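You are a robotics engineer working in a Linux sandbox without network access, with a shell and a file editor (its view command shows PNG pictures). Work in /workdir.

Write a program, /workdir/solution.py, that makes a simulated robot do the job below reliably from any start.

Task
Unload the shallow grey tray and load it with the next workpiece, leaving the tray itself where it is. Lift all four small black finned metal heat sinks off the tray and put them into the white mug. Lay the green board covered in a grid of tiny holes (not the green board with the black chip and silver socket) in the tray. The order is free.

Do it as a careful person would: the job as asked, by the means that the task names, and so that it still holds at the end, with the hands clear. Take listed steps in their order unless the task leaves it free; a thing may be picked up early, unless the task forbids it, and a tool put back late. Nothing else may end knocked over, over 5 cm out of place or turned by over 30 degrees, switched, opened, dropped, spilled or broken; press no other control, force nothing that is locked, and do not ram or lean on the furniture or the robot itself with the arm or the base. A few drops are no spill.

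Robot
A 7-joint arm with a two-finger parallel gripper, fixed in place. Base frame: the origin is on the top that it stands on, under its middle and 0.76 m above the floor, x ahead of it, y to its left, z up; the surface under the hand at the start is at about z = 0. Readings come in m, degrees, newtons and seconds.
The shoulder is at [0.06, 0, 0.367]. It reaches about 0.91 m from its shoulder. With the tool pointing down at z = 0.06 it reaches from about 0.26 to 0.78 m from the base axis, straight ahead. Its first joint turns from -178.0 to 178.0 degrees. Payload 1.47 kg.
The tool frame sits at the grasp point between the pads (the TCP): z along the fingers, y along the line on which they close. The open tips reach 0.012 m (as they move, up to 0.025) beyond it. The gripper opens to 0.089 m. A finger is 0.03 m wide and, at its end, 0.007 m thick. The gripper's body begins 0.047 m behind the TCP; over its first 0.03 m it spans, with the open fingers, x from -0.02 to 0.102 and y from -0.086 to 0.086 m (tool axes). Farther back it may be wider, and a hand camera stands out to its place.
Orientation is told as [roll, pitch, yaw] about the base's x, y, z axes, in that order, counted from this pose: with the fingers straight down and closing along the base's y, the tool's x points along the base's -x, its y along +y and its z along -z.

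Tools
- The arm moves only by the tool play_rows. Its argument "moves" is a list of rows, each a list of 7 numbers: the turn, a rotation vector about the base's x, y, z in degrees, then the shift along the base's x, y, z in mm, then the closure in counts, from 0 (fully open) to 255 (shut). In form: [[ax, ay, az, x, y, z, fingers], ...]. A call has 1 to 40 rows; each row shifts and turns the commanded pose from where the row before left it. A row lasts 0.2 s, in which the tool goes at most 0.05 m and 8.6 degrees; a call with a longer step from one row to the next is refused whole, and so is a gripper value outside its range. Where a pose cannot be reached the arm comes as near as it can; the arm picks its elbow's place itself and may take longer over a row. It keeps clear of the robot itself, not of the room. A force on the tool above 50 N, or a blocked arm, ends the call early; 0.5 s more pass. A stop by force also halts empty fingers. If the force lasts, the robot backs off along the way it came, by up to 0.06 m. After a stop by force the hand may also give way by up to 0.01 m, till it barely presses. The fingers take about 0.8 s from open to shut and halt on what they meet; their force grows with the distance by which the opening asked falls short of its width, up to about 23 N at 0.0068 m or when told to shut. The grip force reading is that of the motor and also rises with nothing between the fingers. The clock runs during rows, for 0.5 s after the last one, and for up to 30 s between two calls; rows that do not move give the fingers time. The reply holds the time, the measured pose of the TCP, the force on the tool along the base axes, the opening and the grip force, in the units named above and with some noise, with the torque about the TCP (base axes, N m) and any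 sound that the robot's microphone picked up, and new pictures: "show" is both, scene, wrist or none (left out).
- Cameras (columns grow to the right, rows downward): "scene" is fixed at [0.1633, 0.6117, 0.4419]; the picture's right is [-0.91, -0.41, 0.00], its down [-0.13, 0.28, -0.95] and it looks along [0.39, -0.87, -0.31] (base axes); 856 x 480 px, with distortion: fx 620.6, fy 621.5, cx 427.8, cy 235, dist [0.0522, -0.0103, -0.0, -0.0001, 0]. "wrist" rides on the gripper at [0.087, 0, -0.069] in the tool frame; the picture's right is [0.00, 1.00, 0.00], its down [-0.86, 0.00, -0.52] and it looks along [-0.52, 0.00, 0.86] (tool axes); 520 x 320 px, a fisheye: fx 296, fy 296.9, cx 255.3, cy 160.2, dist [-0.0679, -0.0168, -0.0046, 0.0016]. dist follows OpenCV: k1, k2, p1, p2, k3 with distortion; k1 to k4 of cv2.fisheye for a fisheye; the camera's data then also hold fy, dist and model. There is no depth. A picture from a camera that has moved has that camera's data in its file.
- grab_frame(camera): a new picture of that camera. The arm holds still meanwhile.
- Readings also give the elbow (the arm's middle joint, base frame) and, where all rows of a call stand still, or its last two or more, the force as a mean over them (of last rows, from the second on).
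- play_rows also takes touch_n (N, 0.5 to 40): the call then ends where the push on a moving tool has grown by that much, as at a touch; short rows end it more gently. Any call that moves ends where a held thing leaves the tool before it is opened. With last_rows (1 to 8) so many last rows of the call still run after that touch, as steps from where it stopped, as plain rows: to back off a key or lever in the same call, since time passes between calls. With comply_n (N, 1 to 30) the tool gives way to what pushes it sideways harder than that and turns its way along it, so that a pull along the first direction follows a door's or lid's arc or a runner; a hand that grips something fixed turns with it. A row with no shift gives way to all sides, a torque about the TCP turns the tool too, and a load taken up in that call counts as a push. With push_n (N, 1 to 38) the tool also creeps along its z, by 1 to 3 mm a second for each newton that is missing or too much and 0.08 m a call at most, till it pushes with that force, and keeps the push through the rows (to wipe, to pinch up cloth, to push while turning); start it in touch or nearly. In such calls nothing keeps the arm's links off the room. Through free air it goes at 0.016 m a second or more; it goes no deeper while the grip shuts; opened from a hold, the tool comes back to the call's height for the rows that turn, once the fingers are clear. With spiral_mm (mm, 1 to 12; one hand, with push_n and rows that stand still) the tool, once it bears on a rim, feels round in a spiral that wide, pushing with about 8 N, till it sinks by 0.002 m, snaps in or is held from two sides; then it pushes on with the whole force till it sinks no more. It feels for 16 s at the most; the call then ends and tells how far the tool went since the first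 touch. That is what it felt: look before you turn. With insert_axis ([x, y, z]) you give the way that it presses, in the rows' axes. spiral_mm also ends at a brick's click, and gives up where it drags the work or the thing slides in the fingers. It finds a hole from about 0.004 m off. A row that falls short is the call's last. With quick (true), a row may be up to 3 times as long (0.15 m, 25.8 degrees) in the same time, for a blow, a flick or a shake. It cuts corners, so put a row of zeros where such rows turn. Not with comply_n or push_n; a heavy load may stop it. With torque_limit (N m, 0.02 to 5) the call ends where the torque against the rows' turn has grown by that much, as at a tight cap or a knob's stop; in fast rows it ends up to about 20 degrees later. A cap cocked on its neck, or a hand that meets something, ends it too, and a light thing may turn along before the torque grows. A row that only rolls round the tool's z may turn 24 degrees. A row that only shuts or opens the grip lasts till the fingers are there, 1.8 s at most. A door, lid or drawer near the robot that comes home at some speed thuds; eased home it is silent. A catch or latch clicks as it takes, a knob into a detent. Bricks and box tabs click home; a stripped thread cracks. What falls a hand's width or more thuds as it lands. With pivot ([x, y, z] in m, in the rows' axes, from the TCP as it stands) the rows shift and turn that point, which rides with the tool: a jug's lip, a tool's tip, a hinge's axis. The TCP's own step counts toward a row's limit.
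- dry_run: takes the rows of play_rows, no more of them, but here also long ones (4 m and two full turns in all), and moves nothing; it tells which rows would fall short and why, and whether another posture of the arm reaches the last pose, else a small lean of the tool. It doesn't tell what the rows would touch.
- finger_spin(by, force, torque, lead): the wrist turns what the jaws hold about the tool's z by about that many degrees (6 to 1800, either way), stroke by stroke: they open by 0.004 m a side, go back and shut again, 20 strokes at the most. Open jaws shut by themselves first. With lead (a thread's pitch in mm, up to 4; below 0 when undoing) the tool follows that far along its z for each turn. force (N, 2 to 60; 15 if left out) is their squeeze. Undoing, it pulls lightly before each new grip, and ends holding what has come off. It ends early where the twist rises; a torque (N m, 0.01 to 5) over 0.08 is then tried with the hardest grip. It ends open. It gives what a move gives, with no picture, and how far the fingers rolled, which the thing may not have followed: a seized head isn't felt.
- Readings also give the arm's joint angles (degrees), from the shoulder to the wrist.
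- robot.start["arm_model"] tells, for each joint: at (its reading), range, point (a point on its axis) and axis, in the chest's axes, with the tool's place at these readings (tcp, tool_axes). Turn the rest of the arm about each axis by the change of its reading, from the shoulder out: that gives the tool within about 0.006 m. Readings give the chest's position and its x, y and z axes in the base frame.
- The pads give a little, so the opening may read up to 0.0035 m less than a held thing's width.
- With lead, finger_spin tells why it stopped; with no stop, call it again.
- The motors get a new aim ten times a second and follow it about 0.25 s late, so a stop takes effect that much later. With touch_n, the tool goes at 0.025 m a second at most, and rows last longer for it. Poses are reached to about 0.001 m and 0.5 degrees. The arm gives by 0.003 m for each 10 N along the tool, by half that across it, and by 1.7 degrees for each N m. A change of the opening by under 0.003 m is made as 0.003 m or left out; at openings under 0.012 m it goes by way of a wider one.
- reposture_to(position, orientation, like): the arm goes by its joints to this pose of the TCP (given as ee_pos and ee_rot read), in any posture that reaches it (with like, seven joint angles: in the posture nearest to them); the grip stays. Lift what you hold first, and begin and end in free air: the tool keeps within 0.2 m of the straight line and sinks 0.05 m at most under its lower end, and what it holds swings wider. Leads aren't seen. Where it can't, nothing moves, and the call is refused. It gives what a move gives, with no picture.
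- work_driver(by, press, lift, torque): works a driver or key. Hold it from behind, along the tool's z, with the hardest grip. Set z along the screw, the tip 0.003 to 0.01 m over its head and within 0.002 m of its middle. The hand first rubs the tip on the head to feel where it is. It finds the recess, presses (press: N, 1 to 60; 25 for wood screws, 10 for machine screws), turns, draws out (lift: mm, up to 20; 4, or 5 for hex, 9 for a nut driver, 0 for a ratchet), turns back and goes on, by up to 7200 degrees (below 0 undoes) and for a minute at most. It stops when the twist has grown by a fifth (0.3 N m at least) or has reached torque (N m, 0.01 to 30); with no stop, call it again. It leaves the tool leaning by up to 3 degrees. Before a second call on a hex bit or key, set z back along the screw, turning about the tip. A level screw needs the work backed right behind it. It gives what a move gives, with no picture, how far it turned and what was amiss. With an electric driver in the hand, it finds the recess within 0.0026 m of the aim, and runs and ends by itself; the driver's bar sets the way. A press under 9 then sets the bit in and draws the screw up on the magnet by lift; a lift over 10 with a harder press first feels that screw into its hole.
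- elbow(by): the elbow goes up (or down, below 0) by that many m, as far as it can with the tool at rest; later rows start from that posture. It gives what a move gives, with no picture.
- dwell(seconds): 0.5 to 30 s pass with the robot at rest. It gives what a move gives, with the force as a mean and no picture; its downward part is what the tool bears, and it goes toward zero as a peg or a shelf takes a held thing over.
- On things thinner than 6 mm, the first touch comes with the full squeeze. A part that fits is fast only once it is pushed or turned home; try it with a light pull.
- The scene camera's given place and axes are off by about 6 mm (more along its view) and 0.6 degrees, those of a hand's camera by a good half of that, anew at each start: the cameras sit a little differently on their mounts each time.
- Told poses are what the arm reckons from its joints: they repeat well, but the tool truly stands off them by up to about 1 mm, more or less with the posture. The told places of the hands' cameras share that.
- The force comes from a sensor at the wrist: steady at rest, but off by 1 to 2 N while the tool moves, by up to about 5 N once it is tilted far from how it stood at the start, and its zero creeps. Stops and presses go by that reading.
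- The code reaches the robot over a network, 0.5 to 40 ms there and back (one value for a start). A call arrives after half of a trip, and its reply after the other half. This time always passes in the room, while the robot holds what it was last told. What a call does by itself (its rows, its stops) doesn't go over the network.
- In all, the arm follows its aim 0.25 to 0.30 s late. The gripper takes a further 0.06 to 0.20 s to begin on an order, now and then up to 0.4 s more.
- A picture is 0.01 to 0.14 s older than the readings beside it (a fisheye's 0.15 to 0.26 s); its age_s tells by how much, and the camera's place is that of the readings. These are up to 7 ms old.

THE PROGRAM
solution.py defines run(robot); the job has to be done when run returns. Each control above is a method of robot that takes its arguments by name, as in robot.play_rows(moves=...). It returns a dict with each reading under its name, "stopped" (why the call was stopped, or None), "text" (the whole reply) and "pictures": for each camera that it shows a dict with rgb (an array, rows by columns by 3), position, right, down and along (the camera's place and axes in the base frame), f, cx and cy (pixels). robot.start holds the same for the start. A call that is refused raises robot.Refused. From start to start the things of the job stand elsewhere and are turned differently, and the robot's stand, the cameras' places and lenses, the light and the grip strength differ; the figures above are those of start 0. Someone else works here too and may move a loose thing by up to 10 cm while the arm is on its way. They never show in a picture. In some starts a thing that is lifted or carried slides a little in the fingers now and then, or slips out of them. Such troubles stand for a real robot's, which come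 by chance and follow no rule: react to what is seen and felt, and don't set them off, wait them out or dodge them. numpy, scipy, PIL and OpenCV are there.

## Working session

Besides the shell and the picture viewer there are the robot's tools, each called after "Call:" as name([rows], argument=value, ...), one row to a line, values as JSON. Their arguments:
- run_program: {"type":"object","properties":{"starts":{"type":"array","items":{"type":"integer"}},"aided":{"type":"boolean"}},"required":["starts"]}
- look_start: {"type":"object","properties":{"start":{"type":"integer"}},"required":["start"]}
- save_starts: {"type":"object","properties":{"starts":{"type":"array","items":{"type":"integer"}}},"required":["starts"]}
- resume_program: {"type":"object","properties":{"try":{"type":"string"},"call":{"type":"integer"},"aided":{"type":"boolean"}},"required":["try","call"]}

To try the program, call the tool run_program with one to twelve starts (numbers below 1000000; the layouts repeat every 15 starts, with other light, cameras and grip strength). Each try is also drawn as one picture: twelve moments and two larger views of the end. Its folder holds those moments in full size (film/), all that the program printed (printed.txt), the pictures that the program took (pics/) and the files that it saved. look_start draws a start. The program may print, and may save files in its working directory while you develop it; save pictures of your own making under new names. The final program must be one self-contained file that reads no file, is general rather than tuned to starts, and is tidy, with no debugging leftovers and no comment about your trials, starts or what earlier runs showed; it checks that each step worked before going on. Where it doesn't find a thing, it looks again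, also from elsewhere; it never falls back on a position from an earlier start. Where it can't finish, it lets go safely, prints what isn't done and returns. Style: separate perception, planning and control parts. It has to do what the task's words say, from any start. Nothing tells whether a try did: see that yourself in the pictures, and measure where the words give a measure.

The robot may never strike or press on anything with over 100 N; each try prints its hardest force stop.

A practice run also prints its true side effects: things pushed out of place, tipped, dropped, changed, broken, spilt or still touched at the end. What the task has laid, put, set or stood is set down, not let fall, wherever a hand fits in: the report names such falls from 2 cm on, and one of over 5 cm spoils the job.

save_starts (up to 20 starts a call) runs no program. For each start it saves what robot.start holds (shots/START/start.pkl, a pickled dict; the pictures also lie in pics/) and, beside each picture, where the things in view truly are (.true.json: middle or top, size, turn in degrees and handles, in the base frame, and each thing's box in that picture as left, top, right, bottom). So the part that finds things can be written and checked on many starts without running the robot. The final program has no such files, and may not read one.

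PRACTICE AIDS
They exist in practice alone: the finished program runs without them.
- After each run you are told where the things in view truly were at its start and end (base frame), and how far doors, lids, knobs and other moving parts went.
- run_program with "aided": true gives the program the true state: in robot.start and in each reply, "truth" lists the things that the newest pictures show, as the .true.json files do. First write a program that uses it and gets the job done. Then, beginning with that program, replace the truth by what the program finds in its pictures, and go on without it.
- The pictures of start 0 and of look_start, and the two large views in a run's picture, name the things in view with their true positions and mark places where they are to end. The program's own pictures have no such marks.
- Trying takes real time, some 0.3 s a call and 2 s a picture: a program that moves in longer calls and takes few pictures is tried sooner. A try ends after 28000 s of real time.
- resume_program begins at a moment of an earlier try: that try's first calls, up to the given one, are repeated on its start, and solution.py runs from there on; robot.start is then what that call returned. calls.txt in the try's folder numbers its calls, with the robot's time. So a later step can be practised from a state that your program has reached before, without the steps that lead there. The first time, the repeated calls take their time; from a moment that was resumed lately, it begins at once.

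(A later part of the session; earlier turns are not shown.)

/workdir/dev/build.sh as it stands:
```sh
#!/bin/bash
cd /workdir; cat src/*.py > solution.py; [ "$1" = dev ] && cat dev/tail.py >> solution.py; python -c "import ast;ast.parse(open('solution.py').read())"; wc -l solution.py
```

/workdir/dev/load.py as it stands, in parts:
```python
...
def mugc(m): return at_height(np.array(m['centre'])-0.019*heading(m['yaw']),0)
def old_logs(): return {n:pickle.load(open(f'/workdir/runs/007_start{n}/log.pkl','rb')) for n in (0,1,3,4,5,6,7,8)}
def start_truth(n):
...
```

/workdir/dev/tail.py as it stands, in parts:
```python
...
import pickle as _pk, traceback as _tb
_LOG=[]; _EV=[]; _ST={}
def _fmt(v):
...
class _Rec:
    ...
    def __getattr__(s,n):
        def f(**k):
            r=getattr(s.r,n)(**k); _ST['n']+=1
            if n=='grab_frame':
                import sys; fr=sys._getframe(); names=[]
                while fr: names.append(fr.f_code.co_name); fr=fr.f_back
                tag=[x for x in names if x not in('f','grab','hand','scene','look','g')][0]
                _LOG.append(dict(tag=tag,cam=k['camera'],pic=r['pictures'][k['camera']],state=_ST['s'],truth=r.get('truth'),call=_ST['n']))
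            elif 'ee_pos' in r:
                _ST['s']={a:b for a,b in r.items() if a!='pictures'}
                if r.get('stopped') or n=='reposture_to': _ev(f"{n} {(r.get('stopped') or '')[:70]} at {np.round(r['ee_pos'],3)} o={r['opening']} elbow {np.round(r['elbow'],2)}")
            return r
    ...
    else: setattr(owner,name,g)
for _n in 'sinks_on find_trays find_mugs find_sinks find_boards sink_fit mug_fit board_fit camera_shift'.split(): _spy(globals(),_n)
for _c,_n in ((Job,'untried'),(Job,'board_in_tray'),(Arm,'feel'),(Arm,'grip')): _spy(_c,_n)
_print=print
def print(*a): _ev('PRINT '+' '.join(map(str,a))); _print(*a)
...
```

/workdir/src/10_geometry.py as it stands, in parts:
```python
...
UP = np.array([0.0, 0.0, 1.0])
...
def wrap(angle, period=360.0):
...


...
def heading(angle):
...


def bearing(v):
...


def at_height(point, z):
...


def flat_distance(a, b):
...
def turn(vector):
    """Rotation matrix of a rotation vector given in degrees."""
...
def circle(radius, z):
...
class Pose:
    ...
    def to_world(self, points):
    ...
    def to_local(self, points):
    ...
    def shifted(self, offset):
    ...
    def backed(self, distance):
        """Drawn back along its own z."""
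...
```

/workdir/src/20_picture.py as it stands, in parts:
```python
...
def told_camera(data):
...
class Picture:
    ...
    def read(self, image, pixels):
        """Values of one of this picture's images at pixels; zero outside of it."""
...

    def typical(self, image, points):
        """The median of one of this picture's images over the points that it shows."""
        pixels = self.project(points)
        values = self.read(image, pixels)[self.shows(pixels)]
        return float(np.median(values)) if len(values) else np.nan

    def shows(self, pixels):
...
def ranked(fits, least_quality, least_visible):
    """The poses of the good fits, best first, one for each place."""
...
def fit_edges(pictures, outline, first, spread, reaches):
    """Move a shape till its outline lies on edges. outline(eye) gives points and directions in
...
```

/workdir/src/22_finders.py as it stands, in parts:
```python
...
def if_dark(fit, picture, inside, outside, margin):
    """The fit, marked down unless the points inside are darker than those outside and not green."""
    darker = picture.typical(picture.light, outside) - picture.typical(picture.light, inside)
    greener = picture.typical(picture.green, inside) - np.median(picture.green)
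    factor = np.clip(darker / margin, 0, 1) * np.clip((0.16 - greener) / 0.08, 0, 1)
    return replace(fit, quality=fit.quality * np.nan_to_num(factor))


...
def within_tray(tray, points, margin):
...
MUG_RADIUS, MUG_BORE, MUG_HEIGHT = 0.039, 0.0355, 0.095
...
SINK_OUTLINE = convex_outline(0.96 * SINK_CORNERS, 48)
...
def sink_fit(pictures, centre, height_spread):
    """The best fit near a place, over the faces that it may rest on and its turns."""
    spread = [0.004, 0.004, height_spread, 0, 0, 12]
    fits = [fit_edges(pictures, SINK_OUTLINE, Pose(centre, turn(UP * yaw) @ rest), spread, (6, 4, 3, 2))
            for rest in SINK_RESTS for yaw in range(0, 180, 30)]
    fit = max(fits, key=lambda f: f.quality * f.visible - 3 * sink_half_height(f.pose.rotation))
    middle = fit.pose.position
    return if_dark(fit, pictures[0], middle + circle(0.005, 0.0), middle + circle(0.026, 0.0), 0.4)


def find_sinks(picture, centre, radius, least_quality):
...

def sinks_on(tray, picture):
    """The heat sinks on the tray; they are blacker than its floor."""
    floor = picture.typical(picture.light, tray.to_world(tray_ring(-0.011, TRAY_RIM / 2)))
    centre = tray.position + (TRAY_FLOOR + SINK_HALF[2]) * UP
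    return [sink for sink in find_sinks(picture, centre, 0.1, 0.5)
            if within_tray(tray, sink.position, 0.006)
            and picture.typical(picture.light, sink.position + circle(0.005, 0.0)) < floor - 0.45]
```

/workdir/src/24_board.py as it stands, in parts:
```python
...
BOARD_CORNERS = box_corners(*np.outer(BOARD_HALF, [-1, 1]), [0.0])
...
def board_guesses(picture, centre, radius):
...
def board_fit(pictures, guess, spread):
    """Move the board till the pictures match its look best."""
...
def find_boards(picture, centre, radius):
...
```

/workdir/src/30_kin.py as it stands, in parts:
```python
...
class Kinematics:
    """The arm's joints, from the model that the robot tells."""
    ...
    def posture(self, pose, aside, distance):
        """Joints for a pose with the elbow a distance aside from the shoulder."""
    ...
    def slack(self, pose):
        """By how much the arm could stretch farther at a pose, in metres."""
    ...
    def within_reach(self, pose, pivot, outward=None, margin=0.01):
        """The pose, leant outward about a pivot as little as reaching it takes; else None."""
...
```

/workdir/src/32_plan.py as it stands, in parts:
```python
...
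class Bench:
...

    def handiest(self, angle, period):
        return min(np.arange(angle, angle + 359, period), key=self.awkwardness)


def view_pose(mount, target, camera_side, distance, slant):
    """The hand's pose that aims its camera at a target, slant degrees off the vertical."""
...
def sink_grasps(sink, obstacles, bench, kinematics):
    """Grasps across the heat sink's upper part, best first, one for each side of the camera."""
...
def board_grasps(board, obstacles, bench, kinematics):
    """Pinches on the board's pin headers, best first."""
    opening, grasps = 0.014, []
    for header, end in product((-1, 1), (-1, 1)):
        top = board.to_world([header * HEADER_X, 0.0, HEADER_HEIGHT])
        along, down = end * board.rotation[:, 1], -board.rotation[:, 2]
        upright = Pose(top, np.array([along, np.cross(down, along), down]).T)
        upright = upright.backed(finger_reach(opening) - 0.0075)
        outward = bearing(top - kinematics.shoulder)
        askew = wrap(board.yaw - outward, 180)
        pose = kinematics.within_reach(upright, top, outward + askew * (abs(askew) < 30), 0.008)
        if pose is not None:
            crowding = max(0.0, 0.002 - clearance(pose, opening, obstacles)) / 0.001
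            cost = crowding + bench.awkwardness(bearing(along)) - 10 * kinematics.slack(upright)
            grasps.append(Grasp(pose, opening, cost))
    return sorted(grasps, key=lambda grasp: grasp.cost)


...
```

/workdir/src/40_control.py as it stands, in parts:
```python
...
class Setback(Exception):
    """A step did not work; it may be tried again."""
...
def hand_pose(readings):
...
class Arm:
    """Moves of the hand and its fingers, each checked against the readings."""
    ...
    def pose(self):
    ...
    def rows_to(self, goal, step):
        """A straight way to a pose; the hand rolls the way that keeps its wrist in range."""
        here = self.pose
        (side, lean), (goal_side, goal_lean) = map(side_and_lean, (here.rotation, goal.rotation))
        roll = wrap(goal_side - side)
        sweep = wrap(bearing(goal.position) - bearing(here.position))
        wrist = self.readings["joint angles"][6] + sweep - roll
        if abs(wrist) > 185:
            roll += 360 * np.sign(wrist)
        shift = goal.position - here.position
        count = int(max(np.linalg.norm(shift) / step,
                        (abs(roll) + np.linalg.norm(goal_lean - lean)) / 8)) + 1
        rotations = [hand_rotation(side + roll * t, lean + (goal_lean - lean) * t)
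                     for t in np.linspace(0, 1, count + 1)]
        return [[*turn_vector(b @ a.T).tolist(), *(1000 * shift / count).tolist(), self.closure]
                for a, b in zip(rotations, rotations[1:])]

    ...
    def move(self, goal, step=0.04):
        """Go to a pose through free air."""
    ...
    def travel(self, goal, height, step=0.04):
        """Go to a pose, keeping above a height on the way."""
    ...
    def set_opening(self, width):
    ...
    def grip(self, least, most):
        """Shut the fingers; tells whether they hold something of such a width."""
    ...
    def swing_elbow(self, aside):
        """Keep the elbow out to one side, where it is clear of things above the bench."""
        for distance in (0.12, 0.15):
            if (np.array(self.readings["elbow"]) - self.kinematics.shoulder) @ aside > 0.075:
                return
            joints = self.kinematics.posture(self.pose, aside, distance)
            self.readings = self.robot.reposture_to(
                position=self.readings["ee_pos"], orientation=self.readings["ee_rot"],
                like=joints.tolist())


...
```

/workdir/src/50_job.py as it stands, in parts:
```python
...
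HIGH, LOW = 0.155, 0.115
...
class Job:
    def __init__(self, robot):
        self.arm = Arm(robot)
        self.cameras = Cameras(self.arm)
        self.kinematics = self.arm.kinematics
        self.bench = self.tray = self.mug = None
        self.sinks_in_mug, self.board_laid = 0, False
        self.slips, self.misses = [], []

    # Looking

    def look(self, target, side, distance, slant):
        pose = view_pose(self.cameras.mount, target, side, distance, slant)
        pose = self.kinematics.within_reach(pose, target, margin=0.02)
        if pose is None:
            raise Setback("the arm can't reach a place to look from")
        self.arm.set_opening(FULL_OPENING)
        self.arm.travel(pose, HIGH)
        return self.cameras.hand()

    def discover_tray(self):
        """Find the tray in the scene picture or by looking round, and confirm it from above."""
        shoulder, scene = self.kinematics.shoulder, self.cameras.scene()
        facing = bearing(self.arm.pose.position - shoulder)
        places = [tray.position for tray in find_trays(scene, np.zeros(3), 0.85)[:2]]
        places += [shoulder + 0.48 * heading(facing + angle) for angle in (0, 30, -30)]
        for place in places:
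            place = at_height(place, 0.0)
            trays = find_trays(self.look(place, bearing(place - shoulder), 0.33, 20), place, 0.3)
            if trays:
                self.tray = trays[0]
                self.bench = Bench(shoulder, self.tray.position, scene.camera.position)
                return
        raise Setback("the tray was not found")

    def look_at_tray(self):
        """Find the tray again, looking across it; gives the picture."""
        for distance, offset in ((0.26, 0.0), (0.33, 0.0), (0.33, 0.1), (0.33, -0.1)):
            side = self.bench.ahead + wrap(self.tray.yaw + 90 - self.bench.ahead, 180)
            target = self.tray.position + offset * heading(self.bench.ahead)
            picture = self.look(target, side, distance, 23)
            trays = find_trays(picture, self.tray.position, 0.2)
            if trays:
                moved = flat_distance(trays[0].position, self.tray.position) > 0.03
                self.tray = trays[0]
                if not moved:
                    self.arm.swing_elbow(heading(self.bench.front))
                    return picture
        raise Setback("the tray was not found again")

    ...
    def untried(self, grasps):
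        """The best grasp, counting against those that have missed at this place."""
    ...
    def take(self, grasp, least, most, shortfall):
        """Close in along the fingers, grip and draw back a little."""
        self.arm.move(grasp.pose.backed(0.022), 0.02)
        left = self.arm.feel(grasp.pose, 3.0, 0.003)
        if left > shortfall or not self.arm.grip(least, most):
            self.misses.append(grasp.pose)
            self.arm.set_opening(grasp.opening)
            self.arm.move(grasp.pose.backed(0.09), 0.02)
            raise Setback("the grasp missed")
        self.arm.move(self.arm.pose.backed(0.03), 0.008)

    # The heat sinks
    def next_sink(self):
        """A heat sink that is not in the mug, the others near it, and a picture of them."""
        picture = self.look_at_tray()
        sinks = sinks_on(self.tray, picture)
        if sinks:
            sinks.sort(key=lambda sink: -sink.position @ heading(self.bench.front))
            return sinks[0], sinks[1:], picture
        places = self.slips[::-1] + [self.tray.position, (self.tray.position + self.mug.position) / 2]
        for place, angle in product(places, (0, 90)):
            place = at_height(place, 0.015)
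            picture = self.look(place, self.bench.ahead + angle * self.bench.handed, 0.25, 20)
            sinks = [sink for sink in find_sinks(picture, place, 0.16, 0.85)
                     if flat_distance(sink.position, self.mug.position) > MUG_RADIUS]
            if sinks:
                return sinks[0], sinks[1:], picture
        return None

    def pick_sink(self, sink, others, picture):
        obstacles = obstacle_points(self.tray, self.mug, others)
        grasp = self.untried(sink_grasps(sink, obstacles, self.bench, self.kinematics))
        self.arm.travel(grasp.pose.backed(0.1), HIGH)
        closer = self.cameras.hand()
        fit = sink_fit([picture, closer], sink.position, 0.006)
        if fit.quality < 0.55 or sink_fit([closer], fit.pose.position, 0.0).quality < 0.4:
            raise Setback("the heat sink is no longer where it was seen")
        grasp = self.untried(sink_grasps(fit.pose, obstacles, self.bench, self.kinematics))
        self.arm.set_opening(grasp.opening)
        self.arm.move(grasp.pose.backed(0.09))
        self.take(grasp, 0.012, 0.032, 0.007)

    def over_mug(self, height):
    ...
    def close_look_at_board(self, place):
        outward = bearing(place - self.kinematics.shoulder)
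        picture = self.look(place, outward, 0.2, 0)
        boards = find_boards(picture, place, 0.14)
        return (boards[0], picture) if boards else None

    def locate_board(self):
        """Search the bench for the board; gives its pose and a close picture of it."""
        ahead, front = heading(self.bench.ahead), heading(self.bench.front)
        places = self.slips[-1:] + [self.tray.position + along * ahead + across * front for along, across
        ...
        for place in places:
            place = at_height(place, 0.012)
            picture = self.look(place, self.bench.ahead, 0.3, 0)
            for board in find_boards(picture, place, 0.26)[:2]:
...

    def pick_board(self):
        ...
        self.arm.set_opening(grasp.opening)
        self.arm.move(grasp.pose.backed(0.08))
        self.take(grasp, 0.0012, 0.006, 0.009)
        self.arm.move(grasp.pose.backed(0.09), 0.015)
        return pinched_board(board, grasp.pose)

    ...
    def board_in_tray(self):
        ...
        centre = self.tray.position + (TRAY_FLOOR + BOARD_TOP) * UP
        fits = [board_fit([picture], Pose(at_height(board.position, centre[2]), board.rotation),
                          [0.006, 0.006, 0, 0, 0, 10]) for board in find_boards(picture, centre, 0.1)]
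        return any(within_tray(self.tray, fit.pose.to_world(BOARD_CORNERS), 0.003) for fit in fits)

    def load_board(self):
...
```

View /tmp/c.png

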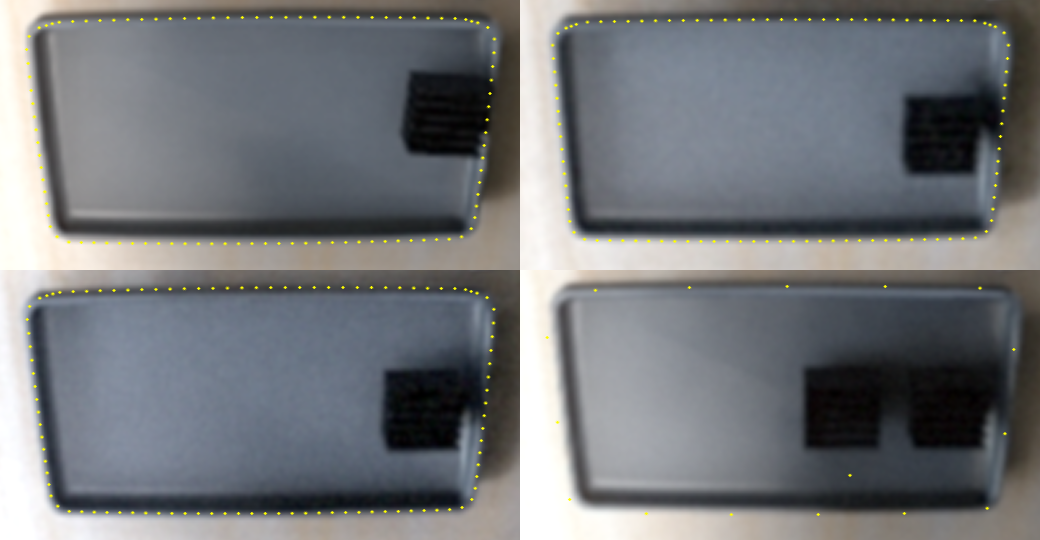

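```bash
cd /workdir && python - <<'E'
def sub(p,*pairs):
    s=open(p).read()
    for a,b in zip(pairs[::2],pairs[1::2]):
        assert s.count(a)==1,(p,s.count(a),a)
        s=s.replace(a,b)
    open(p,'w').write(s)
sub('src/20_picture.py','''    def typical(self, image, points):
        """The median of one of this picture's images over the points that it shows."""''','''    def typical(self, image, points, percentile=50):
        """The level of one of this picture's images over the points that it shows."""''',
'float(np.median(values)) if','float(np.percentile(values, percentile)) if')
sub('src/22_finders.py','picture.typical(picture.light, outside) - picture','picture.typical(picture.light, outside, 40) - picture',
'middle + circle(0.026, 0.0), 0.4)','middle + circle(0.025, 0.0), 0.5)',
'''def sinks_on(tray, picture):''','''def sink_seen_again(picture, sink):
    """The heat sink's pose in a close picture, or None if it is not where it was."""
    fit = fit_edges([picture], SINK_OUTLINE, sink, [0.002, 0.002, 0, 0, 0, 3], (10, 6, 4, 2))
    middle = fit.pose.position
    fit = if_dark(fit, picture, middle + circle(0.006, 0.0), middle + circle(0.025, 0.0), 0.3)
    return fit.pose if fit.quality > 0.35 else None


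def sinks_on(tray, picture):''')
sub('src/32_plan.py','''
    def handiest(self, angle, period):
        return min(np.arange(angle, angle + 359, period), key=self.awkwardness)
''','',
'''    """Pinches on the board's pin headers, best first."""''','''    """Pinches on the board's pin headers, best first. They are a little askew, so that the
    closing pads swing the board towards the front, out from under what lies behind it."""''',
'''        along, down = end * board.rotation[:, 1], -board.rotation[:, 2]
''','''        down = -board.rotation[:, 2]
        twist = 5 * np.sign(np.cross(top - board.position, heading(bench.front))[2])
        along = turn(twist * down) @ (end * board.rotation[:, 1])
''')
sub('src/40_control.py','''        for distance in (0.12, 0.15):
            if (np.array(self.readings["elbow"]) - self.kinematics.shoulder) @ aside > 0.075:
                return
            joints = self.kinematics.posture(self.pose, aside, distance)
            self.readings = self.robot.reposture_to(
                position=self.readings["ee_pos"], orientation=self.readings["ee_rot"],
                like=joints.tolist())
''','''        shoulder = self.kinematics.shoulder
        wanted = 0.125 + min(0.0, (self.pose.position - shoulder) @ aside / 2)
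        swung = (np.array(self.readings["elbow"]) - shoulder) @ aside > wanted - 0.045
        if not swung and self.kinematics.slack(self.pose) > 0.1:
            joints = self.kinematics.posture(self.pose, aside, wanted)
            self.readings = self.robot.reposture_to(
                position=self.readings["ee_pos"], orientation=self.readings["ee_rot"],
                like=joints.tolist())
''')
sub('src/50_job.py','''        self.slips, self.misses = [], []

    # Looking''','''        self.held_board = None
        self.slips, self.misses = [], []

    # Looking''',
'''        self.arm.travel(pose, HIGH)
        return self.cameras.hand()
''','''        self.arm.travel(pose, HIGH)
        if self.bench is not None:
            self.arm.swing_elbow(heading(self.bench.front))
        return self.cameras.hand()

    def look_down(self, place, distance):
        """Look from as steeply above as can be done with the wrist well bent."""
        shoulder = self.kinematics.shoulder
        slant = np.clip(100 * (0.73 - flat_distance(place, shoulder)), 0, 28)
        return self.look(place, bearing(place - shoulder), distance, slant)
''',
'''                    self.arm.swing_elbow(heading(self.bench.front))
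                    return picture''','''                    return picture''',
'''        """Close in along the fingers, grip and draw back a little."""
        self.arm.move(grasp.pose.backed(0.022), 0.02)
''','''        """Close in along the fingers and grip."""
''',
'''            raise Setback("the grasp missed")
        self.arm.move(self.arm.pose.backed(0.03), 0.008)
''','''            raise Setback("the grasp missed")
''',
'''        """A heat sink that is not in the mug, the others near it, and a picture of them."""
        picture = self.look_at_tray()
        sinks = sinks_on(self.tray, picture)
        if sinks:
            sinks.sort(key=lambda sink: -sink.position @ heading(self.bench.front))
            return sinks[0], sinks[1:], picture
''','''        """A heat sink that is not in the mug, and the others near it."""
        picture = self.look_at_tray()
        sinks = sinks_on(self.tray, picture)
        if sinks:
            sinks.sort(key=lambda sink: -sink.position @ heading(self.bench.front))
            return sinks[0], sinks[1:]
''',
'''        for place, angle in product(places, (0, 90)):
            place = at_height(place, 0.015)
            picture = self.look(place, self.bench.ahead + angle * self.bench.handed, 0.25, 20)
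            sinks = [sink for sink in find_sinks(picture, place, 0.16, 0.85)
                     if flat_distance(sink.position, self.mug.position) > MUG_RADIUS]
            if sinks:
                return sinks[0], sinks[1:], picture
        return None

    def pick_sink(self, sink, others, picture):''','''        for place in places:
            place = at_height(place, 0.015)
            pictures = [self.look(place, side, 0.25, 25) for side in (self.bench.ahead, self.bench.front)]
            fits = [sink_fit(pictures, sink.position, 0.008) for picture in pictures
                    for sink in find_sinks(picture, place, 0.16, 0.6)]
            sinks = [sink for sink in ranked(fits, 0.8, 0.5)
                     if flat_distance(sink.position, self.mug.position) > MUG_RADIUS]
            if sinks:
                return sinks[0], sinks[1:]
        return None

    def pick_sink(self, sink, others):''',
'''        self.arm.travel(grasp.pose.backed(0.1), HIGH)
        closer = self.cameras.hand()
        fit = sink_fit([picture, closer], sink.position, 0.006)
        if fit.quality < 0.55 or sink_fit([closer], fit.pose.position, 0.0).quality < 0.4:
            raise Setback("the heat sink is no longer where it was seen")
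        grasp = self.untried(sink_grasps(fit.pose, obstacles, self.bench, self.kinematics))
        self.arm.set_opening(grasp.opening)
        self.arm.move(grasp.pose.backed(0.09))
        self.take(grasp, 0.012, 0.032, 0.007)
''','''        self.arm.travel(grasp.pose.backed(0.11), HIGH)
        self.arm.set_opening(grasp.opening)
        self.arm.move(grasp.pose.backed(0.03), 0.02)
        seen = sink_seen_again(self.cameras.hand(), sink)
        if seen is None:
            raise Setback("the heat sink is no longer where it was seen")
        closing = grasp.pose.rotation[:, 1]
        offset = (seen.position - sink.position) @ closing * closing
        self.take(replace(grasp, pose=grasp.pose.shifted(offset)), 0.012, 0.032, 0.007)
        self.arm.move(self.arm.pose.shifted(0.025 * UP), 0.008)
''',
'''        outward = bearing(place - self.kinematics.shoulder)
        picture = self.look(place, outward, 0.2, 0)
''','''        picture = self.look_down(place, 0.2)
''',
'''self.look(place, self.bench.ahead, 0.3, 0)''','''self.look_down(place, 0.3)''',
'''        self.arm.move(grasp.pose.backed(0.08))
        self.take(grasp, 0.0012, 0.006, 0.009)
        self.arm.move(grasp.pose.backed(0.09), 0.015)
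''','''        self.arm.move(grasp.pose.backed(0.05), 0.02)
        self.take(grasp, 0.0012, 0.006, 0.009)
        self.arm.move(self.arm.pose.shifted(0.007 * heading(self.bench.front) + 0.002 * UP), 0.004)
        self.arm.move(self.arm.pose.shifted(0.07 * UP), 0.012)
''',
'''        fits = [board_fit([picture], Pose(at_height(board.position, centre[2]), board.rotation),
                          [0.006, 0.006, 0, 0, 0, 10]) for board in find_boards(picture, centre, 0.1)]
        return any(within_tray(self.tray, fit.pose.to_world(BOARD_CORNERS), 0.003) for fit in fits)
''','''        fits = [board_fit([picture], guess, [0.006, 0.006, 0, 0, 0, 10])
                for guess in board_guesses(picture, centre, 0.08)[:4]]
        return any(within_tray(self.tray, board.to_world(BOARD_CORNERS), 0.003)
                   for board in ranked(fits, 0.4, 0.9)[:1])
''')
sub('dev/tail.py',"'sinks_on find_trays","'sink_seen_again sinks_on find_trays",
'''            r=getattr(s.r,n)(**k); _ST['n']+=1
''','''            hit=False
            if n=='play_rows' and _ST.get('drop') is not None:
                rows=k['moves']
                if rows[0][6]<255: _ST['drop']=None
                else:
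                    for i,row in enumerate(rows):
                        _ST['drop']-=np.linalg.norm(row[3:6])/1000
                        if _ST['drop']<0:
                            c=int(255*(1-(_ST['s']['opening']+0.012)/0.0895)); hit=True; _ST['drop']=None
                            k=dict(moves=rows[:i]+[q[:6]+[c] for q in rows[i:i+2]]+[[0]*6+[c]]*3+[[0]*6+[255]]*5); break
            r=getattr(s.r,n)(**k); _ST['n']+=1
            if hit: r=dict(r,stopped='INJECTED the held thing left the tool')
''',
'''_print=print''','''_grip=Arm.grip
def _grip2(s,a,b):
    ok=_grip(s,a,b); kind='sink' if a>0.01 else 'board'; _ST[kind]=_ST.get(kind,0)+ok
    rng=_ST.setdefault('rng',np.random.default_rng(int(abs(s.robot.start['pictures']['scene']['position'][0])*1e6)+_SEED))
    if ok and _ST[kind] in _DROPS[kind]: _ST['drop']=rng.uniform(*_SPAN[kind])
    return ok
Arm.grip=_grip2
_rep=Job.report
def _rep2(s):
    _rep(s)
    if _AFTER and s.bench:
        s.look_down(s.tray.position+0.35*heading(s.bench.ahead)-0.05*heading(s.bench.front),0.3)
Job.report=_rep2
_print=print''',
'''_LOG=[];''','''_DROPS=dict(sink=(),board=()); _SPAN=dict(sink=(0.03,0.40),board=(0.03,0.48)); _SEED=0; _AFTER=True
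_LOG=[];''')
E
cat > /tmp/a.py <<'E'
exec(open('/workdir/dev/load.py').read())
st=pickle.load(open('shots/2/start.pkl','rb')); K=Kinematics(st)
hand,cam=hand_pose(st),told_camera(st['pictures']['wrist']); mount=Pose(hand.to_local(cam.position),hand.rotation.T@cam.rotation)
for x in (0.33,0.43,0.53,0.6,0.7,0.8,0.9):
    out=[]
    for d in (0.2,0.3):
        sl=np.clip(100*(0.73-(x-.06)),0,28); t=np.array([x,0,.012]); p=K.within_reach(view_pose(mount,t,0,d,sl),t,margin=.02)
        out+=[round(sl),p.position,[np.round(K.posture(p,heading(90),a)[[4,5]]) for a in (0.08,0.125)],round(K.slack(p),2)]
    print(x,*out)
E
python /tmp/a.py; dev/build.sh dev
```

```text
0.33 28 [ 0.341 -0.     0.114] [array([46., 19.]), array([60., 26.])] 0.46 28 [ 0.388 -0.     0.203] [array([25., 39.]), array([38., 44.])] 0.4
0.43 28 [ 0.441 -0.     0.114] [array([37., 23.]), array([52., 29.])] 0.36 28 [ 0.488 -0.     0.203] [array([25., 40.]), array([38., 45.])] 0.3
0.53 26 [ 0.538 -0.     0.115] [array([34., 27.]), array([49., 33.])] 0.27 26 [ 0.582 -0.     0.205] [array([26., 43.]), array([40., 48.])] 0.22
0.6 19 [ 0.595 -0.     0.115] [array([40., 22.]), array([56., 29.])] 0.24 19 [ 0.628 -0.     0.209] [array([30., 36.]), array([45., 43.])] 0.2
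0.7 9 [ 0.677 -0.     0.113] [array([50., 15.]), array([68., 24.])] 0.19 9 [ 0.693 -0.     0.211] [array([37., 27.]), array([55., 34.])] 0.18
0.8 0 [ 0.762 -0.     0.108] [array([60., 12.]), array([79., 23.])] 0.13 0 [ 0.762 -0.     0.208] [array([47., 20.]), array([66., 29.])] 0.14
0.9 0 [ 0.862 -0.     0.108] [array([68., 35.]), array([110.,  56.])] 0.03 0 [ 0.862 -0.     0.208] [array([58., 40.]), array([105.,  64.])] 0.04
1345 solution.py
```

```bash
cd /workdir && sed -i 's/100 \* (0.73 - flat_distance/100 * (0.82 - flat_distance/' src/50_job.py && dev/build.sh dev
cat > dev/sum.py <<'E'
"""Short digest of a batch: python dev/sum.py 011"""
exec(open('/workdir/dev/load.py').read())
import re
for d in sorted(glob.glob(f'/workdir/runs/{sys.argv[1]}_start*'),key=lambda d:int(d.split('start')[-1])):
    ev=open(d+'/events.txt').read().splitlines(); L=pickle.load(open(d+'/log.pkl','rb'))
    car=[t for l in L for t in l['truth'] or [] if 'carton' in t['name']]
    q=[re.findall(r'q(\d\.\d+)',e)[0] for e in ev if 'board_fit' in e]
    print(d.split('_')[-1],'repost',sum('reposture' in e for e in ev),'minj6',round(min(l['state']['joint angles'][5] for l in L[3:])),'boardq',q,
          'carton',(round(1000*np.linalg.norm(np.subtract(car[-1]['centre'],car[0]['centre']))),round(wrap(car[-1]['yaw']-car[0]['yaw']))) if car else None)
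    for e in ev:
        if ('PRINT' in e and 'slipped' not in e) or 'left the tool' in e or 'Trace' in e: print('    ',re.sub(r'play_rows|stopped in row|; the commanded pose is|elbow.*','',e)[:130])
E
```

```text
1345 solution.py
```

Call:
run_program(starts=[3,4,5,6,17,30], aided=true)

```text
start 3: the program ran to its end; ended at 196 s after 136 calls; force stops 0; side effects: none; picture: runs/011_start3/film.png
truly, at the start (base frame, m): heat sink middle [0.309, 0.37, 0.012], turned -135.0 degrees; mug middle [0.611, 0.231, 0.048], turned 15.0 degrees; heat sink middle [0.334, 0.345, 0.012], turned -135.0 degrees; heat sink middle [0.359, 0.32, 0.012], turned -135.0 degrees; heat sink middle [0.384, 0.295, 0.012], turned -135.0 degrees; perforated prototyping board middle [0.613, 0.585, 0.013], turned -126.0 degrees; grey battery tray top [0.346, 0.332, 0.003], turned -45.0 degrees; grey battery tray middle [0.346, 0.332, 0.006], turned -45.0 degrees
truly, at the end (base frame, m): mug middle [0.611, 0.231, 0.048], turned 15.0 degrees; perforated prototyping board middle [0.348, 0.33, 0.011], turned -136.0 degrees; grey battery tray top [0.345, 0.331, 0.003], turned -45.0 degrees; micro servo bag middle [0.594, 0.448, 0.032], turned -46.0 degrees; lilac locker card middle [0.611, 0.565, 0.0], turned 136.0 degrees; pink foam pad middle [0.613, 0.587, 0.004], turned -127.0 degrees; torn brown carton middle [0.676, 0.519, 0.033], turned -123.0 degrees; temperature sensor bag middle [0.537, 0.525, 0.006], turned 77.0 degrees; light sensor bag middle [0.555, 0.505, 0.004], turned 51.0 degrees; ring pull middle [0.777, 0.503, 0.113], turned -135.0 degrees; jumper wire bag middle [0.568, 0.43, 0.023], turned -128.0 degrees; green controller board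 middle [0.536, 0.6, 0.006], turned -135.0 degrees; push button bag middle [0.504, 0.53, 0.006], turned -6.0 degrees; brown board box middle [0.657, 0.639, 0.013], turned -135.0 degrees; tilt sensor bag middle [0.504, 0.499, 0.004], turned 131.0 degrees; clear parts case middle [0.493, 0.473, 0.019], turned -128.0 degrees
truly, parts that move: blue case latch turns from 0 (shut) to 168 (open) degrees: 24 at the start, 24 to 24 on the way, 24 at the end; parts case lid turns from 0 (shut) to 194 (open) degrees: 191.4 at the start, 191.4 to 191.4 on the way, 191.4 at the end

start 4: the program ran to its end; ended at 198 s after 136 calls; force stops 0; side effects: none; picture: runs/011_start4/film.png
truly, at the start (base frame, m): heat sink middle [0.53, 0.043, 0.012], turned 180.0 degrees; mug middle [0.645, -0.269, 0.048], turned -30.0 degrees; heat sink middle [0.53, 0.008, 0.012], turned 180.0 degrees; heat sink middle [0.53, -0.028, 0.012], turned 180.0 degrees; heat sink middle [0.53, -0.063, 0.012], turned 180.0 degrees; perforated prototyping board middle [0.897, -0.021, 0.013], turned -172.0 degrees; grey battery tray top [0.53, -0.01, 0.003], turned -90.0 degrees; enter key middle [0.279, -0.247, 0.022], slid to -0.0 (shut 0.0, open 0.002); laptop lid middle [0.393, -0.397, 0.138], turned to 106.0 degrees (shut 0.0, open 125.0); laptop power button middle [0.264, -0.33, 0.022], slid to -0.0 (shut 0.0, open 0.002); transistor bag middle [0.15, -0.207, 0.005]; black laptop middle [0.401, -0.242, 0.011], turned -134.0 degrees; torch middle [0.3, -0.32, 0.58], turned -170.0 degrees; laptop charger mains plug middle [0.17, -0.453, 0.1], turned 180.0 degrees; board power switch middle [0.057, -0.241, 0.022], slid to 0.0 (shut 0.0, open 0.012); red usb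 stick middle [0.184, -0.366, 0.004], turned -165.0 degrees
truly, at the end (base frame, m): mug middle [0.645, -0.269, 0.048], turned -30.0 degrees; perforated prototyping board middle [0.532, -0.009, 0.011], turned 180.0 degrees; grey battery tray top [0.53, -0.01, 0.003], turned -90.0 degrees; micro servo bag middle [0.787, -0.103, 0.032], turned -91.0 degrees; ring pull middle [0.955, -0.194, 0.113], turned 180.0 degrees; torn brown carton middle [0.895, -0.112, 0.033], turned -168.0 degrees; jumper wire bag middle [0.756, -0.098, 0.023], turned -173.0 degrees; light sensor bag middle [0.8, -0.036, 0.004], turned 6.0 degrees; temperature sensor bag middle [0.801, -0.009, 0.006], turned 32.0 degrees; lilac locker card middle [0.884, -0.033, 0.0], turned 91.0 degrees; pink foam pad middle [0.901, -0.019, 0.004], turned -173.0 degrees; usb lead bag middle [0.762, -0.128, 0.027], turned -173.0 degrees; parts case lid middle [0.756, -0.131, 0.015], turned to 191.4 degrees (shut 0.0, open 194.0); push button bag middle [0.782, 0.018, 0.006], turned -51.0 degrees; clear parts case middle [0.733, -0.014, 0.019], turned -173.0 degrees; tilt sensor bag middle [0.759, -0.004, 0.004], turned 86.0 degrees
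truly, parts that move: enter key slides from 0 (shut) to 2 (open) mm: -0 at the start, -0 to -0 on the way, -0 at the end; laptop lid turns from 0 (shut) to 125 (open) degrees: 106 at the start, 106 to 106 on the way, 106 at the end; laptop power button slides from 0 (shut) to 2 (open) mm: -0 at the start, -0 to -0 on the way, -0 at the end; board power switch slides from 0 (shut) to 12 (open) mm: 0 at the start, 0 to 0 on the way, 0 at the end; blue case latch turns from 0 (shut) to 168 (open) degrees: 24 at the start, 24 to 24 on the way, 24 at the end; parts case lid turns from 0 (shut) to 194 (open) degrees: 191.4 at the start, 191.4 to 191.4 on the way, 191.4 at the end

start 5: the program ran to its end; ended at 209 s after 148 calls; force stops 0; side effects: none; picture: runs/011_start5/film.png
truly, at the start (base frame, m): heat sink middle [0.309, 0.37, 0.012], turned -135.0 degrees; mug middle [0.611, 0.231, 0.048], turned 15.0 degrees; heat sink middle [0.334, 0.345, 0.012], turned -135.0 degrees; heat sink middle [0.359, 0.32, 0.012], turned -135.0 degrees; heat sink middle [0.384, 0.295, 0.012], turned -135.0 degrees; perforated prototyping board middle [0.613, 0.585, 0.013], turned -126.0 degrees; grey battery tray top [0.346, 0.332, 0.003], turned -45.0 degrees; grey battery tray middle [0.346, 0.332, 0.006], turned -45.0 degrees
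truly, at the end (base frame, m): mug middle [0.609, 0.23, 0.048], turned 16.0 degrees; perforated prototyping board middle [0.344, 0.335, 0.011], turned -135.0 degrees; grey battery tray top [0.351, 0.327, 0.003], turned -45.0 degrees; micro servo bag middle [0.594, 0.448, 0.032], turned -46.0 degrees; torn brown carton middle [0.676, 0.519, 0.033], turned -123.0 degrees; lilac locker card middle [0.611, 0.565, 0.0], turned 136.0 degrees; pink foam pad middle [0.613, 0.588, 0.004], turned -127.0 degrees; temperature sensor bag middle [0.537, 0.525, 0.006], turned 77.0 degrees; light sensor bag middle [0.555, 0.505, 0.004], turned 51.0 degrees; ring pull middle [0.777, 0.503, 0.113], turned -135.0 degrees; jumper wire bag middle [0.568, 0.43, 0.023], turned -128.0 degrees; green controller board middle [0.536, 0.6, 0.006], turned -135.0 degrees; push button bag middle [0.504, 0.53, 0.006], turned -6.0 degrees; brown board box middle [0.657, 0.639, 0.013], turned -135.0 degrees; tilt sensor bag middle [0.504, 0.499, 0.004], turned 131.0 degrees; clear parts case middle [0.493, 0.473, 0.019], turned -128.0 degrees
truly, parts that move: blue case latch turns from 0 (shut) to 168 (open) degrees: 24 at the start, 24 to 24 on the way, 24 at the end; parts case lid turns from 0 (shut) to 194 (open) degrees: 191.4 at the start, 191.4 to 191.4 on the way, 191.4 at the end
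Setback: the grasp missed.

start 6: the program ran to its end; ended at 222 s after 150 calls; force stops 0; side effects: none; picture: runs/011_start6/film.png
truly, at the start (base frame, m): heat sink middle [0.53, 0.043, 0.012], turned -180.0 degrees; mug middle [0.646, -0.269, 0.048], turned -30.0 degrees; heat sink middle [0.53, 0.008, 0.012], turned -180.0 degrees; heat sink middle [0.53, -0.028, 0.012], turned -180.0 degrees; heat sink middle [0.53, -0.063, 0.012], turned -180.0 degrees; perforated prototyping board middle [0.897, -0.02, 0.013], turned -171.0 degrees; grey battery tray top [0.53, -0.01, 0.003], turned -90.0 degrees; grey battery tray middle [0.53, -0.01, 0.006], turned -90.0 degrees
truly, at the end (base frame, m): mug middle [0.646, -0.269, 0.048], turned -30.0 degrees; perforated prototyping board middle [0.532, -0.016, 0.011], turned -179.0 degrees; grey battery tray top [0.531, -0.017, 0.003], turned -90.0 degrees; micro servo bag middle [0.787, -0.103, 0.032], turned -91.0 degrees; ring pull middle [0.955, -0.194, 0.113], turned -180.0 degrees; torn brown carton middle [0.895, -0.112, 0.033], turned -168.0 degrees; jumper wire bag middle [0.756, -0.098, 0.023], turned -173.0 degrees; light sensor bag middle [0.8, -0.035, 0.004], turned 6.0 degrees; usb lead bag middle [0.762, -0.127, 0.027], turned -173.0 degrees; lilac locker card middle [0.886, -0.031, 0.0], turned 92.0 degrees; temperature sensor bag middle [0.801, -0.008, 0.006], turned 32.0 degrees; pink foam pad middle [0.902, -0.016, 0.004], turned -175.0 degrees; parts case lid middle [0.756, -0.13, 0.015], turned to 191.4 degrees (shut 0.0, open 194.0); push button bag middle [0.782, 0.018, 0.006], turned -51.0 degrees; clear parts case middle [0.733, -0.014, 0.019], turned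 -173.0 degrees; white drink can middle [0.956, -0.198, 0.058], turned 180.0 degrees
truly, parts that move: blue case latch turns from 0 (shut) to 168 (open) degrees: 24 at the start, 24 to 24 on the way, 24 at the end; parts case lid turns from 0 (shut) to 194 (open) degrees: 191.4 at the start, 191.4 to 191.4 on the way, 191.4 at the end
Setback: the heat sink is no longer where it was seen.

start 17: the program ran to its end; ended at 210 s after 148 calls; force stops 0; side effects: none; picture: runs/011_start17/film.png
truly, at the start (base frame, m): heat sink middle [0.53, 0.043, 0.012], turned 180.0 degrees; mug middle [0.645, -0.269, 0.048], turned -30.0 degrees; heat sink middle [0.53, 0.008, 0.012], turned 180.0 degrees; heat sink middle [0.53, -0.028, 0.012], turned 180.0 degrees; heat sink middle [0.53, -0.063, 0.012], turned 180.0 degrees; perforated prototyping board middle [0.897, -0.021, 0.013], turned -172.0 degrees; grey battery tray top [0.53, -0.01, 0.003], turned -90.0 degrees; laptop lid middle [0.393, -0.397, 0.138], turned to 106.0 degrees (shut 0.0, open 125.0); enter key middle [0.279, -0.247, 0.022], slid to -0.0 (shut 0.0, open 0.002); laptop power button middle [0.264, -0.33, 0.022], slid to -0.0 (shut 0.0, open 0.002); black laptop middle [0.401, -0.242, 0.011], turned -134.0 degrees; transistor bag middle [0.15, -0.207, 0.005]; laptop charger mains plug middle [0.17, -0.453, 0.1], turned 180.0 degrees; board power switch middle [0.057, -0.241, 0.022], slid to 0.0 (shut 0.0, open 0.012); red usb stick middle [0.184, -0.366, 0.004], turned -165.0 degrees; blue nine volt battery middle [0.06, -0.347, 0.041], turned -177.0 degrees
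truly, at the end (base frame, m): mug middle [0.645, -0.269, 0.048], turned -30.0 degrees; perforated prototyping board middle [0.531, -0.01, 0.011], turned 179.0 degrees; grey battery tray top [0.53, -0.01, 0.003], turned -90.0 degrees; micro servo bag middle [0.787, -0.103, 0.032], turned -91.0 degrees; ring pull middle [0.955, -0.194, 0.113], turned 180.0 degrees; torn brown carton middle [0.895, -0.112, 0.033], turned -168.0 degrees; jumper wire bag middle [0.756, -0.098, 0.023], turned -173.0 degrees; light sensor bag middle [0.8, -0.036, 0.004], turned 6.0 degrees; lilac locker card middle [0.884, -0.03, 0.0], turned 91.0 degrees; temperature sensor bag middle [0.801, -0.009, 0.006], turned 32.0 degrees; usb lead bag middle [0.762, -0.128, 0.027], turned -173.0 degrees; pink foam pad middle [0.9, -0.016, 0.004], turned -172.0 degrees; parts case lid middle [0.756, -0.131, 0.015], turned to 191.4 degrees (shut 0.0, open 194.0); push button bag middle [0.782, 0.018, 0.006], turned -51.0 degrees; clear parts case middle [0.733, -0.014, 0.019], turned -173.0 degrees; tilt sensor bag middle [0.759, -0.004, 0.004], turned 86.0 degrees
truly, parts that move: laptop lid turns from 0 (shut) to 125 (open) degrees: 106 at the start, 106 to 106 on the way, 106 at the end; enter key slides from 0 (shut) to 2 (open) mm: -0 at the start, -0 to -0 on the way, -0 at the end; laptop power button slides from 0 (shut) to 2 (open) mm: -0 at the start, -0 to -0 on the way, -0 at the end; board power switch slides from 0 (shut) to 12 (open) mm: 0 at the start, 0 to 0 on the way, 0 at the end; blue case latch turns from 0 (shut) to 168 (open) degrees: 24 at the start, 24 to 24 on the way, 24 at the end; parts case lid turns from 0 (shut) to 194 (open) degrees: 191.4 at the start, 191.4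 to 191.4 on the way, 191.4 at the end
Setback: the heat sink is no longer where it was seen.

start 30: the program ran to its end; ended at 193 s after 136 calls; force stops 0; side effects: none; picture: runs/011_start30/film.png
truly, at the start (base frame, m): heat sink middle [0.43, 0.043, 0.012], turned 180.0 degrees; mug middle [0.545, -0.269, 0.048], turned -30.0 degrees; heat sink middle [0.43, 0.008, 0.012], turned 180.0 degrees; heat sink middle [0.43, -0.028, 0.012], turned 180.0 degrees; heat sink middle [0.438, -0.069, 0.012], turned 176.0 degrees; perforated prototyping board middle [0.797, -0.021, 0.013], turned -172.0 degrees; grey battery tray top [0.43, -0.01, 0.003], turned -90.0 degrees; grey battery tray middle [0.43, -0.01, 0.006], turned -90.0 degrees; blue case latch middle [0.635, 0.05, 0.036], turned to 24.0 degrees (shut 0.0, open 168.0); buzzer bag middle [0.606, 0.011, 0.006], turned -87.0 degrees; white mini breadboard middle [0.593, -0.043, 0.006], turned -177.0 degrees; clear parts case middle [0.633, -0.014, 0.019], turned -173.0 degrees; battery holder bag middle [0.526, -0.125, 0.008], turned 13.0 degrees; tilt sensor bag middle [0.659, -0.004, 0.004], turned 86.0 degrees; jumper wire bag middle [0.656, -0.098, 0.023], turned -173.0 degrees; push button bag middle [0.682, 0.018, 0.006], turned -51.0 degrees
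truly, at the end (base frame, m): mug middle [0.545, -0.268, 0.048], turned -29.0 degrees; perforated prototyping board middle [0.423, -0.012, 0.011], turned 180.0 degrees; grey battery tray top [0.427, -0.01, 0.003], turned -90.0 degrees; ring pull middle [0.855, -0.194, 0.113], turned 180.0 degrees; torn brown carton middle [0.795, -0.112, 0.033], turned -168.0 degrees; micro servo bag middle [0.687, -0.103, 0.032], turned -91.0 degrees; lilac locker card middle [0.779, -0.034, 0.0], turned 91.0 degrees; pink foam pad middle [0.796, -0.02, 0.004], turned -172.0 degrees; light sensor bag middle [0.7, -0.036, 0.004], turned 6.0 degrees; white drink can middle [0.856, -0.198, 0.058], turned 180.0 degrees; jumper wire bag middle [0.656, -0.098, 0.023], turned -173.0 degrees; temperature sensor bag middle [0.701, -0.009, 0.006], turned 32.0 degrees; brown board box middle [0.865, -0.014, 0.013], turned 180.0 degrees; usb lead bag middle [0.662, -0.127, 0.027], turned -173.0 degrees; green controller board middle [0.754, 0.045, 0.006], turned 180.0 degrees; parts case lid middle [0.656, -0.131, 0.015], turned to 191.4 degrees (shut 0.0, open 194.0)
truly, parts that move: blue case latch turns from 0 (shut) to 168 (open) degrees: 24 at the start, 24 to 24 on the way, 24 at the end; parts case lid turns from 0 (shut) to 194 (open) degrees: 191.4 at the start, 191.4 to 191.4 on the way, 191.4 at the end; brown box flap turns from 0 (shut) to 150 (open) degrees: -0 at the start, -0 to -0 on the way, -0 at the end
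```

```bash
cd /workdir && python dev/sum.py 011
```

```text
start3 repost 1 minj6 25 boardq ['0.84', '0.69', '0.35', '0.54', '0.24'] carton (0, 0)
start4 repost 1 minj6 27 boardq ['0.83', '0.73', '0.40', '0.50', '0.22'] carton (0, 0)
start5 repost 1 minj6 24 boardq ['0.83', '0.66', '0.36', '0.32', '0.14'] carton (0, 0)
     [46 t62 p10] PRINT Setback: the grasp missed.
start6 repost 1 minj6 27 boardq ['0.85', '0.69', '0.37', '0.52', '0.17'] carton (0, 0)
     [69 t100 p15] PRINT Setback: the heat sink is no longer where it was seen.
start17 repost 1 minj6 25 boardq ['0.84', '0.60', '0.33', '0.54', '0.17'] carton (0, 0)
     [67 t94 p14] PRINT Setback: the heat sink is no longer where it was seen.
start30 repost 2 minj6 18 boardq ['0.83', '0.67', '0.39', '0.50', '0.16'] carton (0, 0)
```

```bash
cd /workdir && cat > dev/moves.py <<'E'
"""Which things moved between pictures: python dev/moves.py 011_start5 [mm]"""
exec(open('/workdir/dev/load.py').read())
for d in sys.argv[1].split(','):
    L=pickle.load(open(f'/workdir/runs/{d}/log.pkl','rb')); last={}; thr=float(sys.argv[2])/1000 if len(sys.argv)>2 else 0.002
    for i,l in enumerate(L):
        for t in l['truth'] or []:
            if 'centre' not in t or 'sink' in t['name']: continue
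            c=np.array(t['centre']); k=t['name']
            if k in last and np.linalg.norm(c-last[k][0])>thr and 'perfor' not in k: print(d,last[k][1],'->',i,l['tag'],k,np.round(1000*(c-last[k][0])))
            if k not in last or np.linalg.norm(c-last[k][0])>thr: last[k]=[c,i]
            last[k][1]=i
E
python dev/moves.py 011_start5,011_start6,011_start30,011_start17 1.5 | grep -v -E "foam|card"; grep -E "p(9|10|11)\]" runs/011_start5/events.txt | cut -c1-170;  grep -E "p(14|15|16|17)\]" runs/011_start6/events.txt | cut -c1-170; grep -E "p(13|14|15)\]" runs/011_start17/events.txt | cut -c1-170;  grep -E "p(17|18)\]" runs/011_start30/events.txt | cut -c1-170
```

```text
011_start5 14 -> 15 look_at_tray mug [-2. -1.  0.]
011_start5 12 -> 15 look_at_tray grey battery tray [ 5. -5.  0.]
011_start6 17 -> 20 look_at_tray grey battery tray [ 0. -7.  0.]
011_start30 24 -> 25 look_at_tray grey battery tray [-3.  0.  0.]
[38 t50 p9] find_trays -> [P(0.3479,0.3336,0.0000 y135 t0)]
[38 t50 p9] sinks_on -> [P(0.3339,0.3455,0.0115 y45 t0) P(0.3841,0.2953,0.0115 y44 t0) P(0.3592,0.3200,0.0115 y44 t0)]
[38 t50 p9] untried -> G(P(0.3339,0.3455,0.0316 y135 t0) o0.037 c-0.91)
[44 t59 p10] sink_seen_again -> P(0.3341,0.3455,0.0115 y45 t0)
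[45 t61 p10] play_rows stopped in row 8: the force on the tool changed by as much as was aske at [0.334 0.346 0.044] o=0.0368 elbow [0.1  0.2  0.58]
[45 t61 p10] feel -> 0.0121
[46 t62 p10] PRINT Setback: the grasp missed.
[51 t68 p11] find_trays -> [P(0.3576,0.3239,0.0000 y135 t0)]
[51 t68 p11] sinks_on -> [P(0.3591,0.3200,0.0115 y45 t0) P(0.3840,0.2953,0.0115 y45 t0) P(0.3199,0.3720,0.0115 y41 t0)]
[51 t68 p11] untried -> G(P(0.3199,0.3720,0.0314 y41 t0) o0.039 c-0.32)
[63 t92 p14] find_trays -> [P(0.5312,-0.0106,0.0000 y90 t0)]
[63 t92 p14] sinks_on -> [P(0.5299,-0.0284,0.0115 y-1 t0) P(0.5302,-0.0634,0.0115 y-0 t0)]
[63 t92 p14] untried -> G(P(0.5299,-0.0284,0.0316 y89 t0) o0.037 c-0.85)
[69 t100 p15] sink_seen_again -> None
[69 t100 p15] PRINT Setback: the heat sink is no longer where it was seen.
[75 t108 p16] find_trays -> [P(0.5315,-0.0236,0.0000 y90 t0)]
[75 t108 p16] sinks_on -> [P(0.5276,0.0370,0.0115 y-3 t0) P(0.5302,-0.0632,0.0115 y179 t0)]
[75 t108 p16] untried -> G(P(0.5276,0.0370,0.0314 y-3 t0) o0.039 c-0.41)
[81 t114 p17] sink_seen_again -> P(0.5282,0.0368,0.0115 y-3 t0)
[82 t117 p17] play_rows stopped in row 11: the force on the tool changed by as much as was ask at [0.528 0.036 0.036] o=0.0384 elbow [0.24 0.17 0.53]
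[82 t117 p17] feel -> 0.0045
[83 t118 p17] grip -> True o=0.0252
[61 t85 p13] find_trays -> [P(0.5319,-0.0117,0.0000 y89 t0)]
[61 t85 p13] sinks_on -> [P(0.5296,-0.0296,0.0115 y-0 t0) P(0.5294,-0.0643,0.0115 y0 t0)]
[61 t85 p13] untried -> G(P(0.5296,-0.0296,0.0316 y90 t0) o0.037 c-0.85)
[67 t94 p14] sink_seen_again -> None
[67 t94 p14] PRINT Setback: the heat sink is no longer where it was seen.
[73 t101 p15] find_trays -> [P(0.5316,-0.0117,0.0000 y90 t0)]
[73 t101 p15] sinks_on -> [P(0.5172,0.0249,0.0115 y-7 t0) P(0.5290,-0.0649,0.0115 y-1 t0)]
[73 t101 p15] untried -> G(P(0.5172,0.0249,0.0314 y-7 t0) o0.039 c-0.35)
[84 t116 p17] find_trays -> [P(0.4315,-0.0090,0.0000 y90 t0)]
[84 t116 p17] sinks_on -> [P(0.4377,-0.0673,0.0115 y-4 t0)]
[84 t116 p17] untried -> G(P(0.4381,-0.0603,0.0353 y86 t20) o0.037 c0.41)
[89 t124 p18] sink_seen_again -> P(0.4364,-0.0699,0.0115 y-3 t0)
[90 t127 p18] feel -> 0.0009
[91 t128 p18] grip -> True o=0.0228
```

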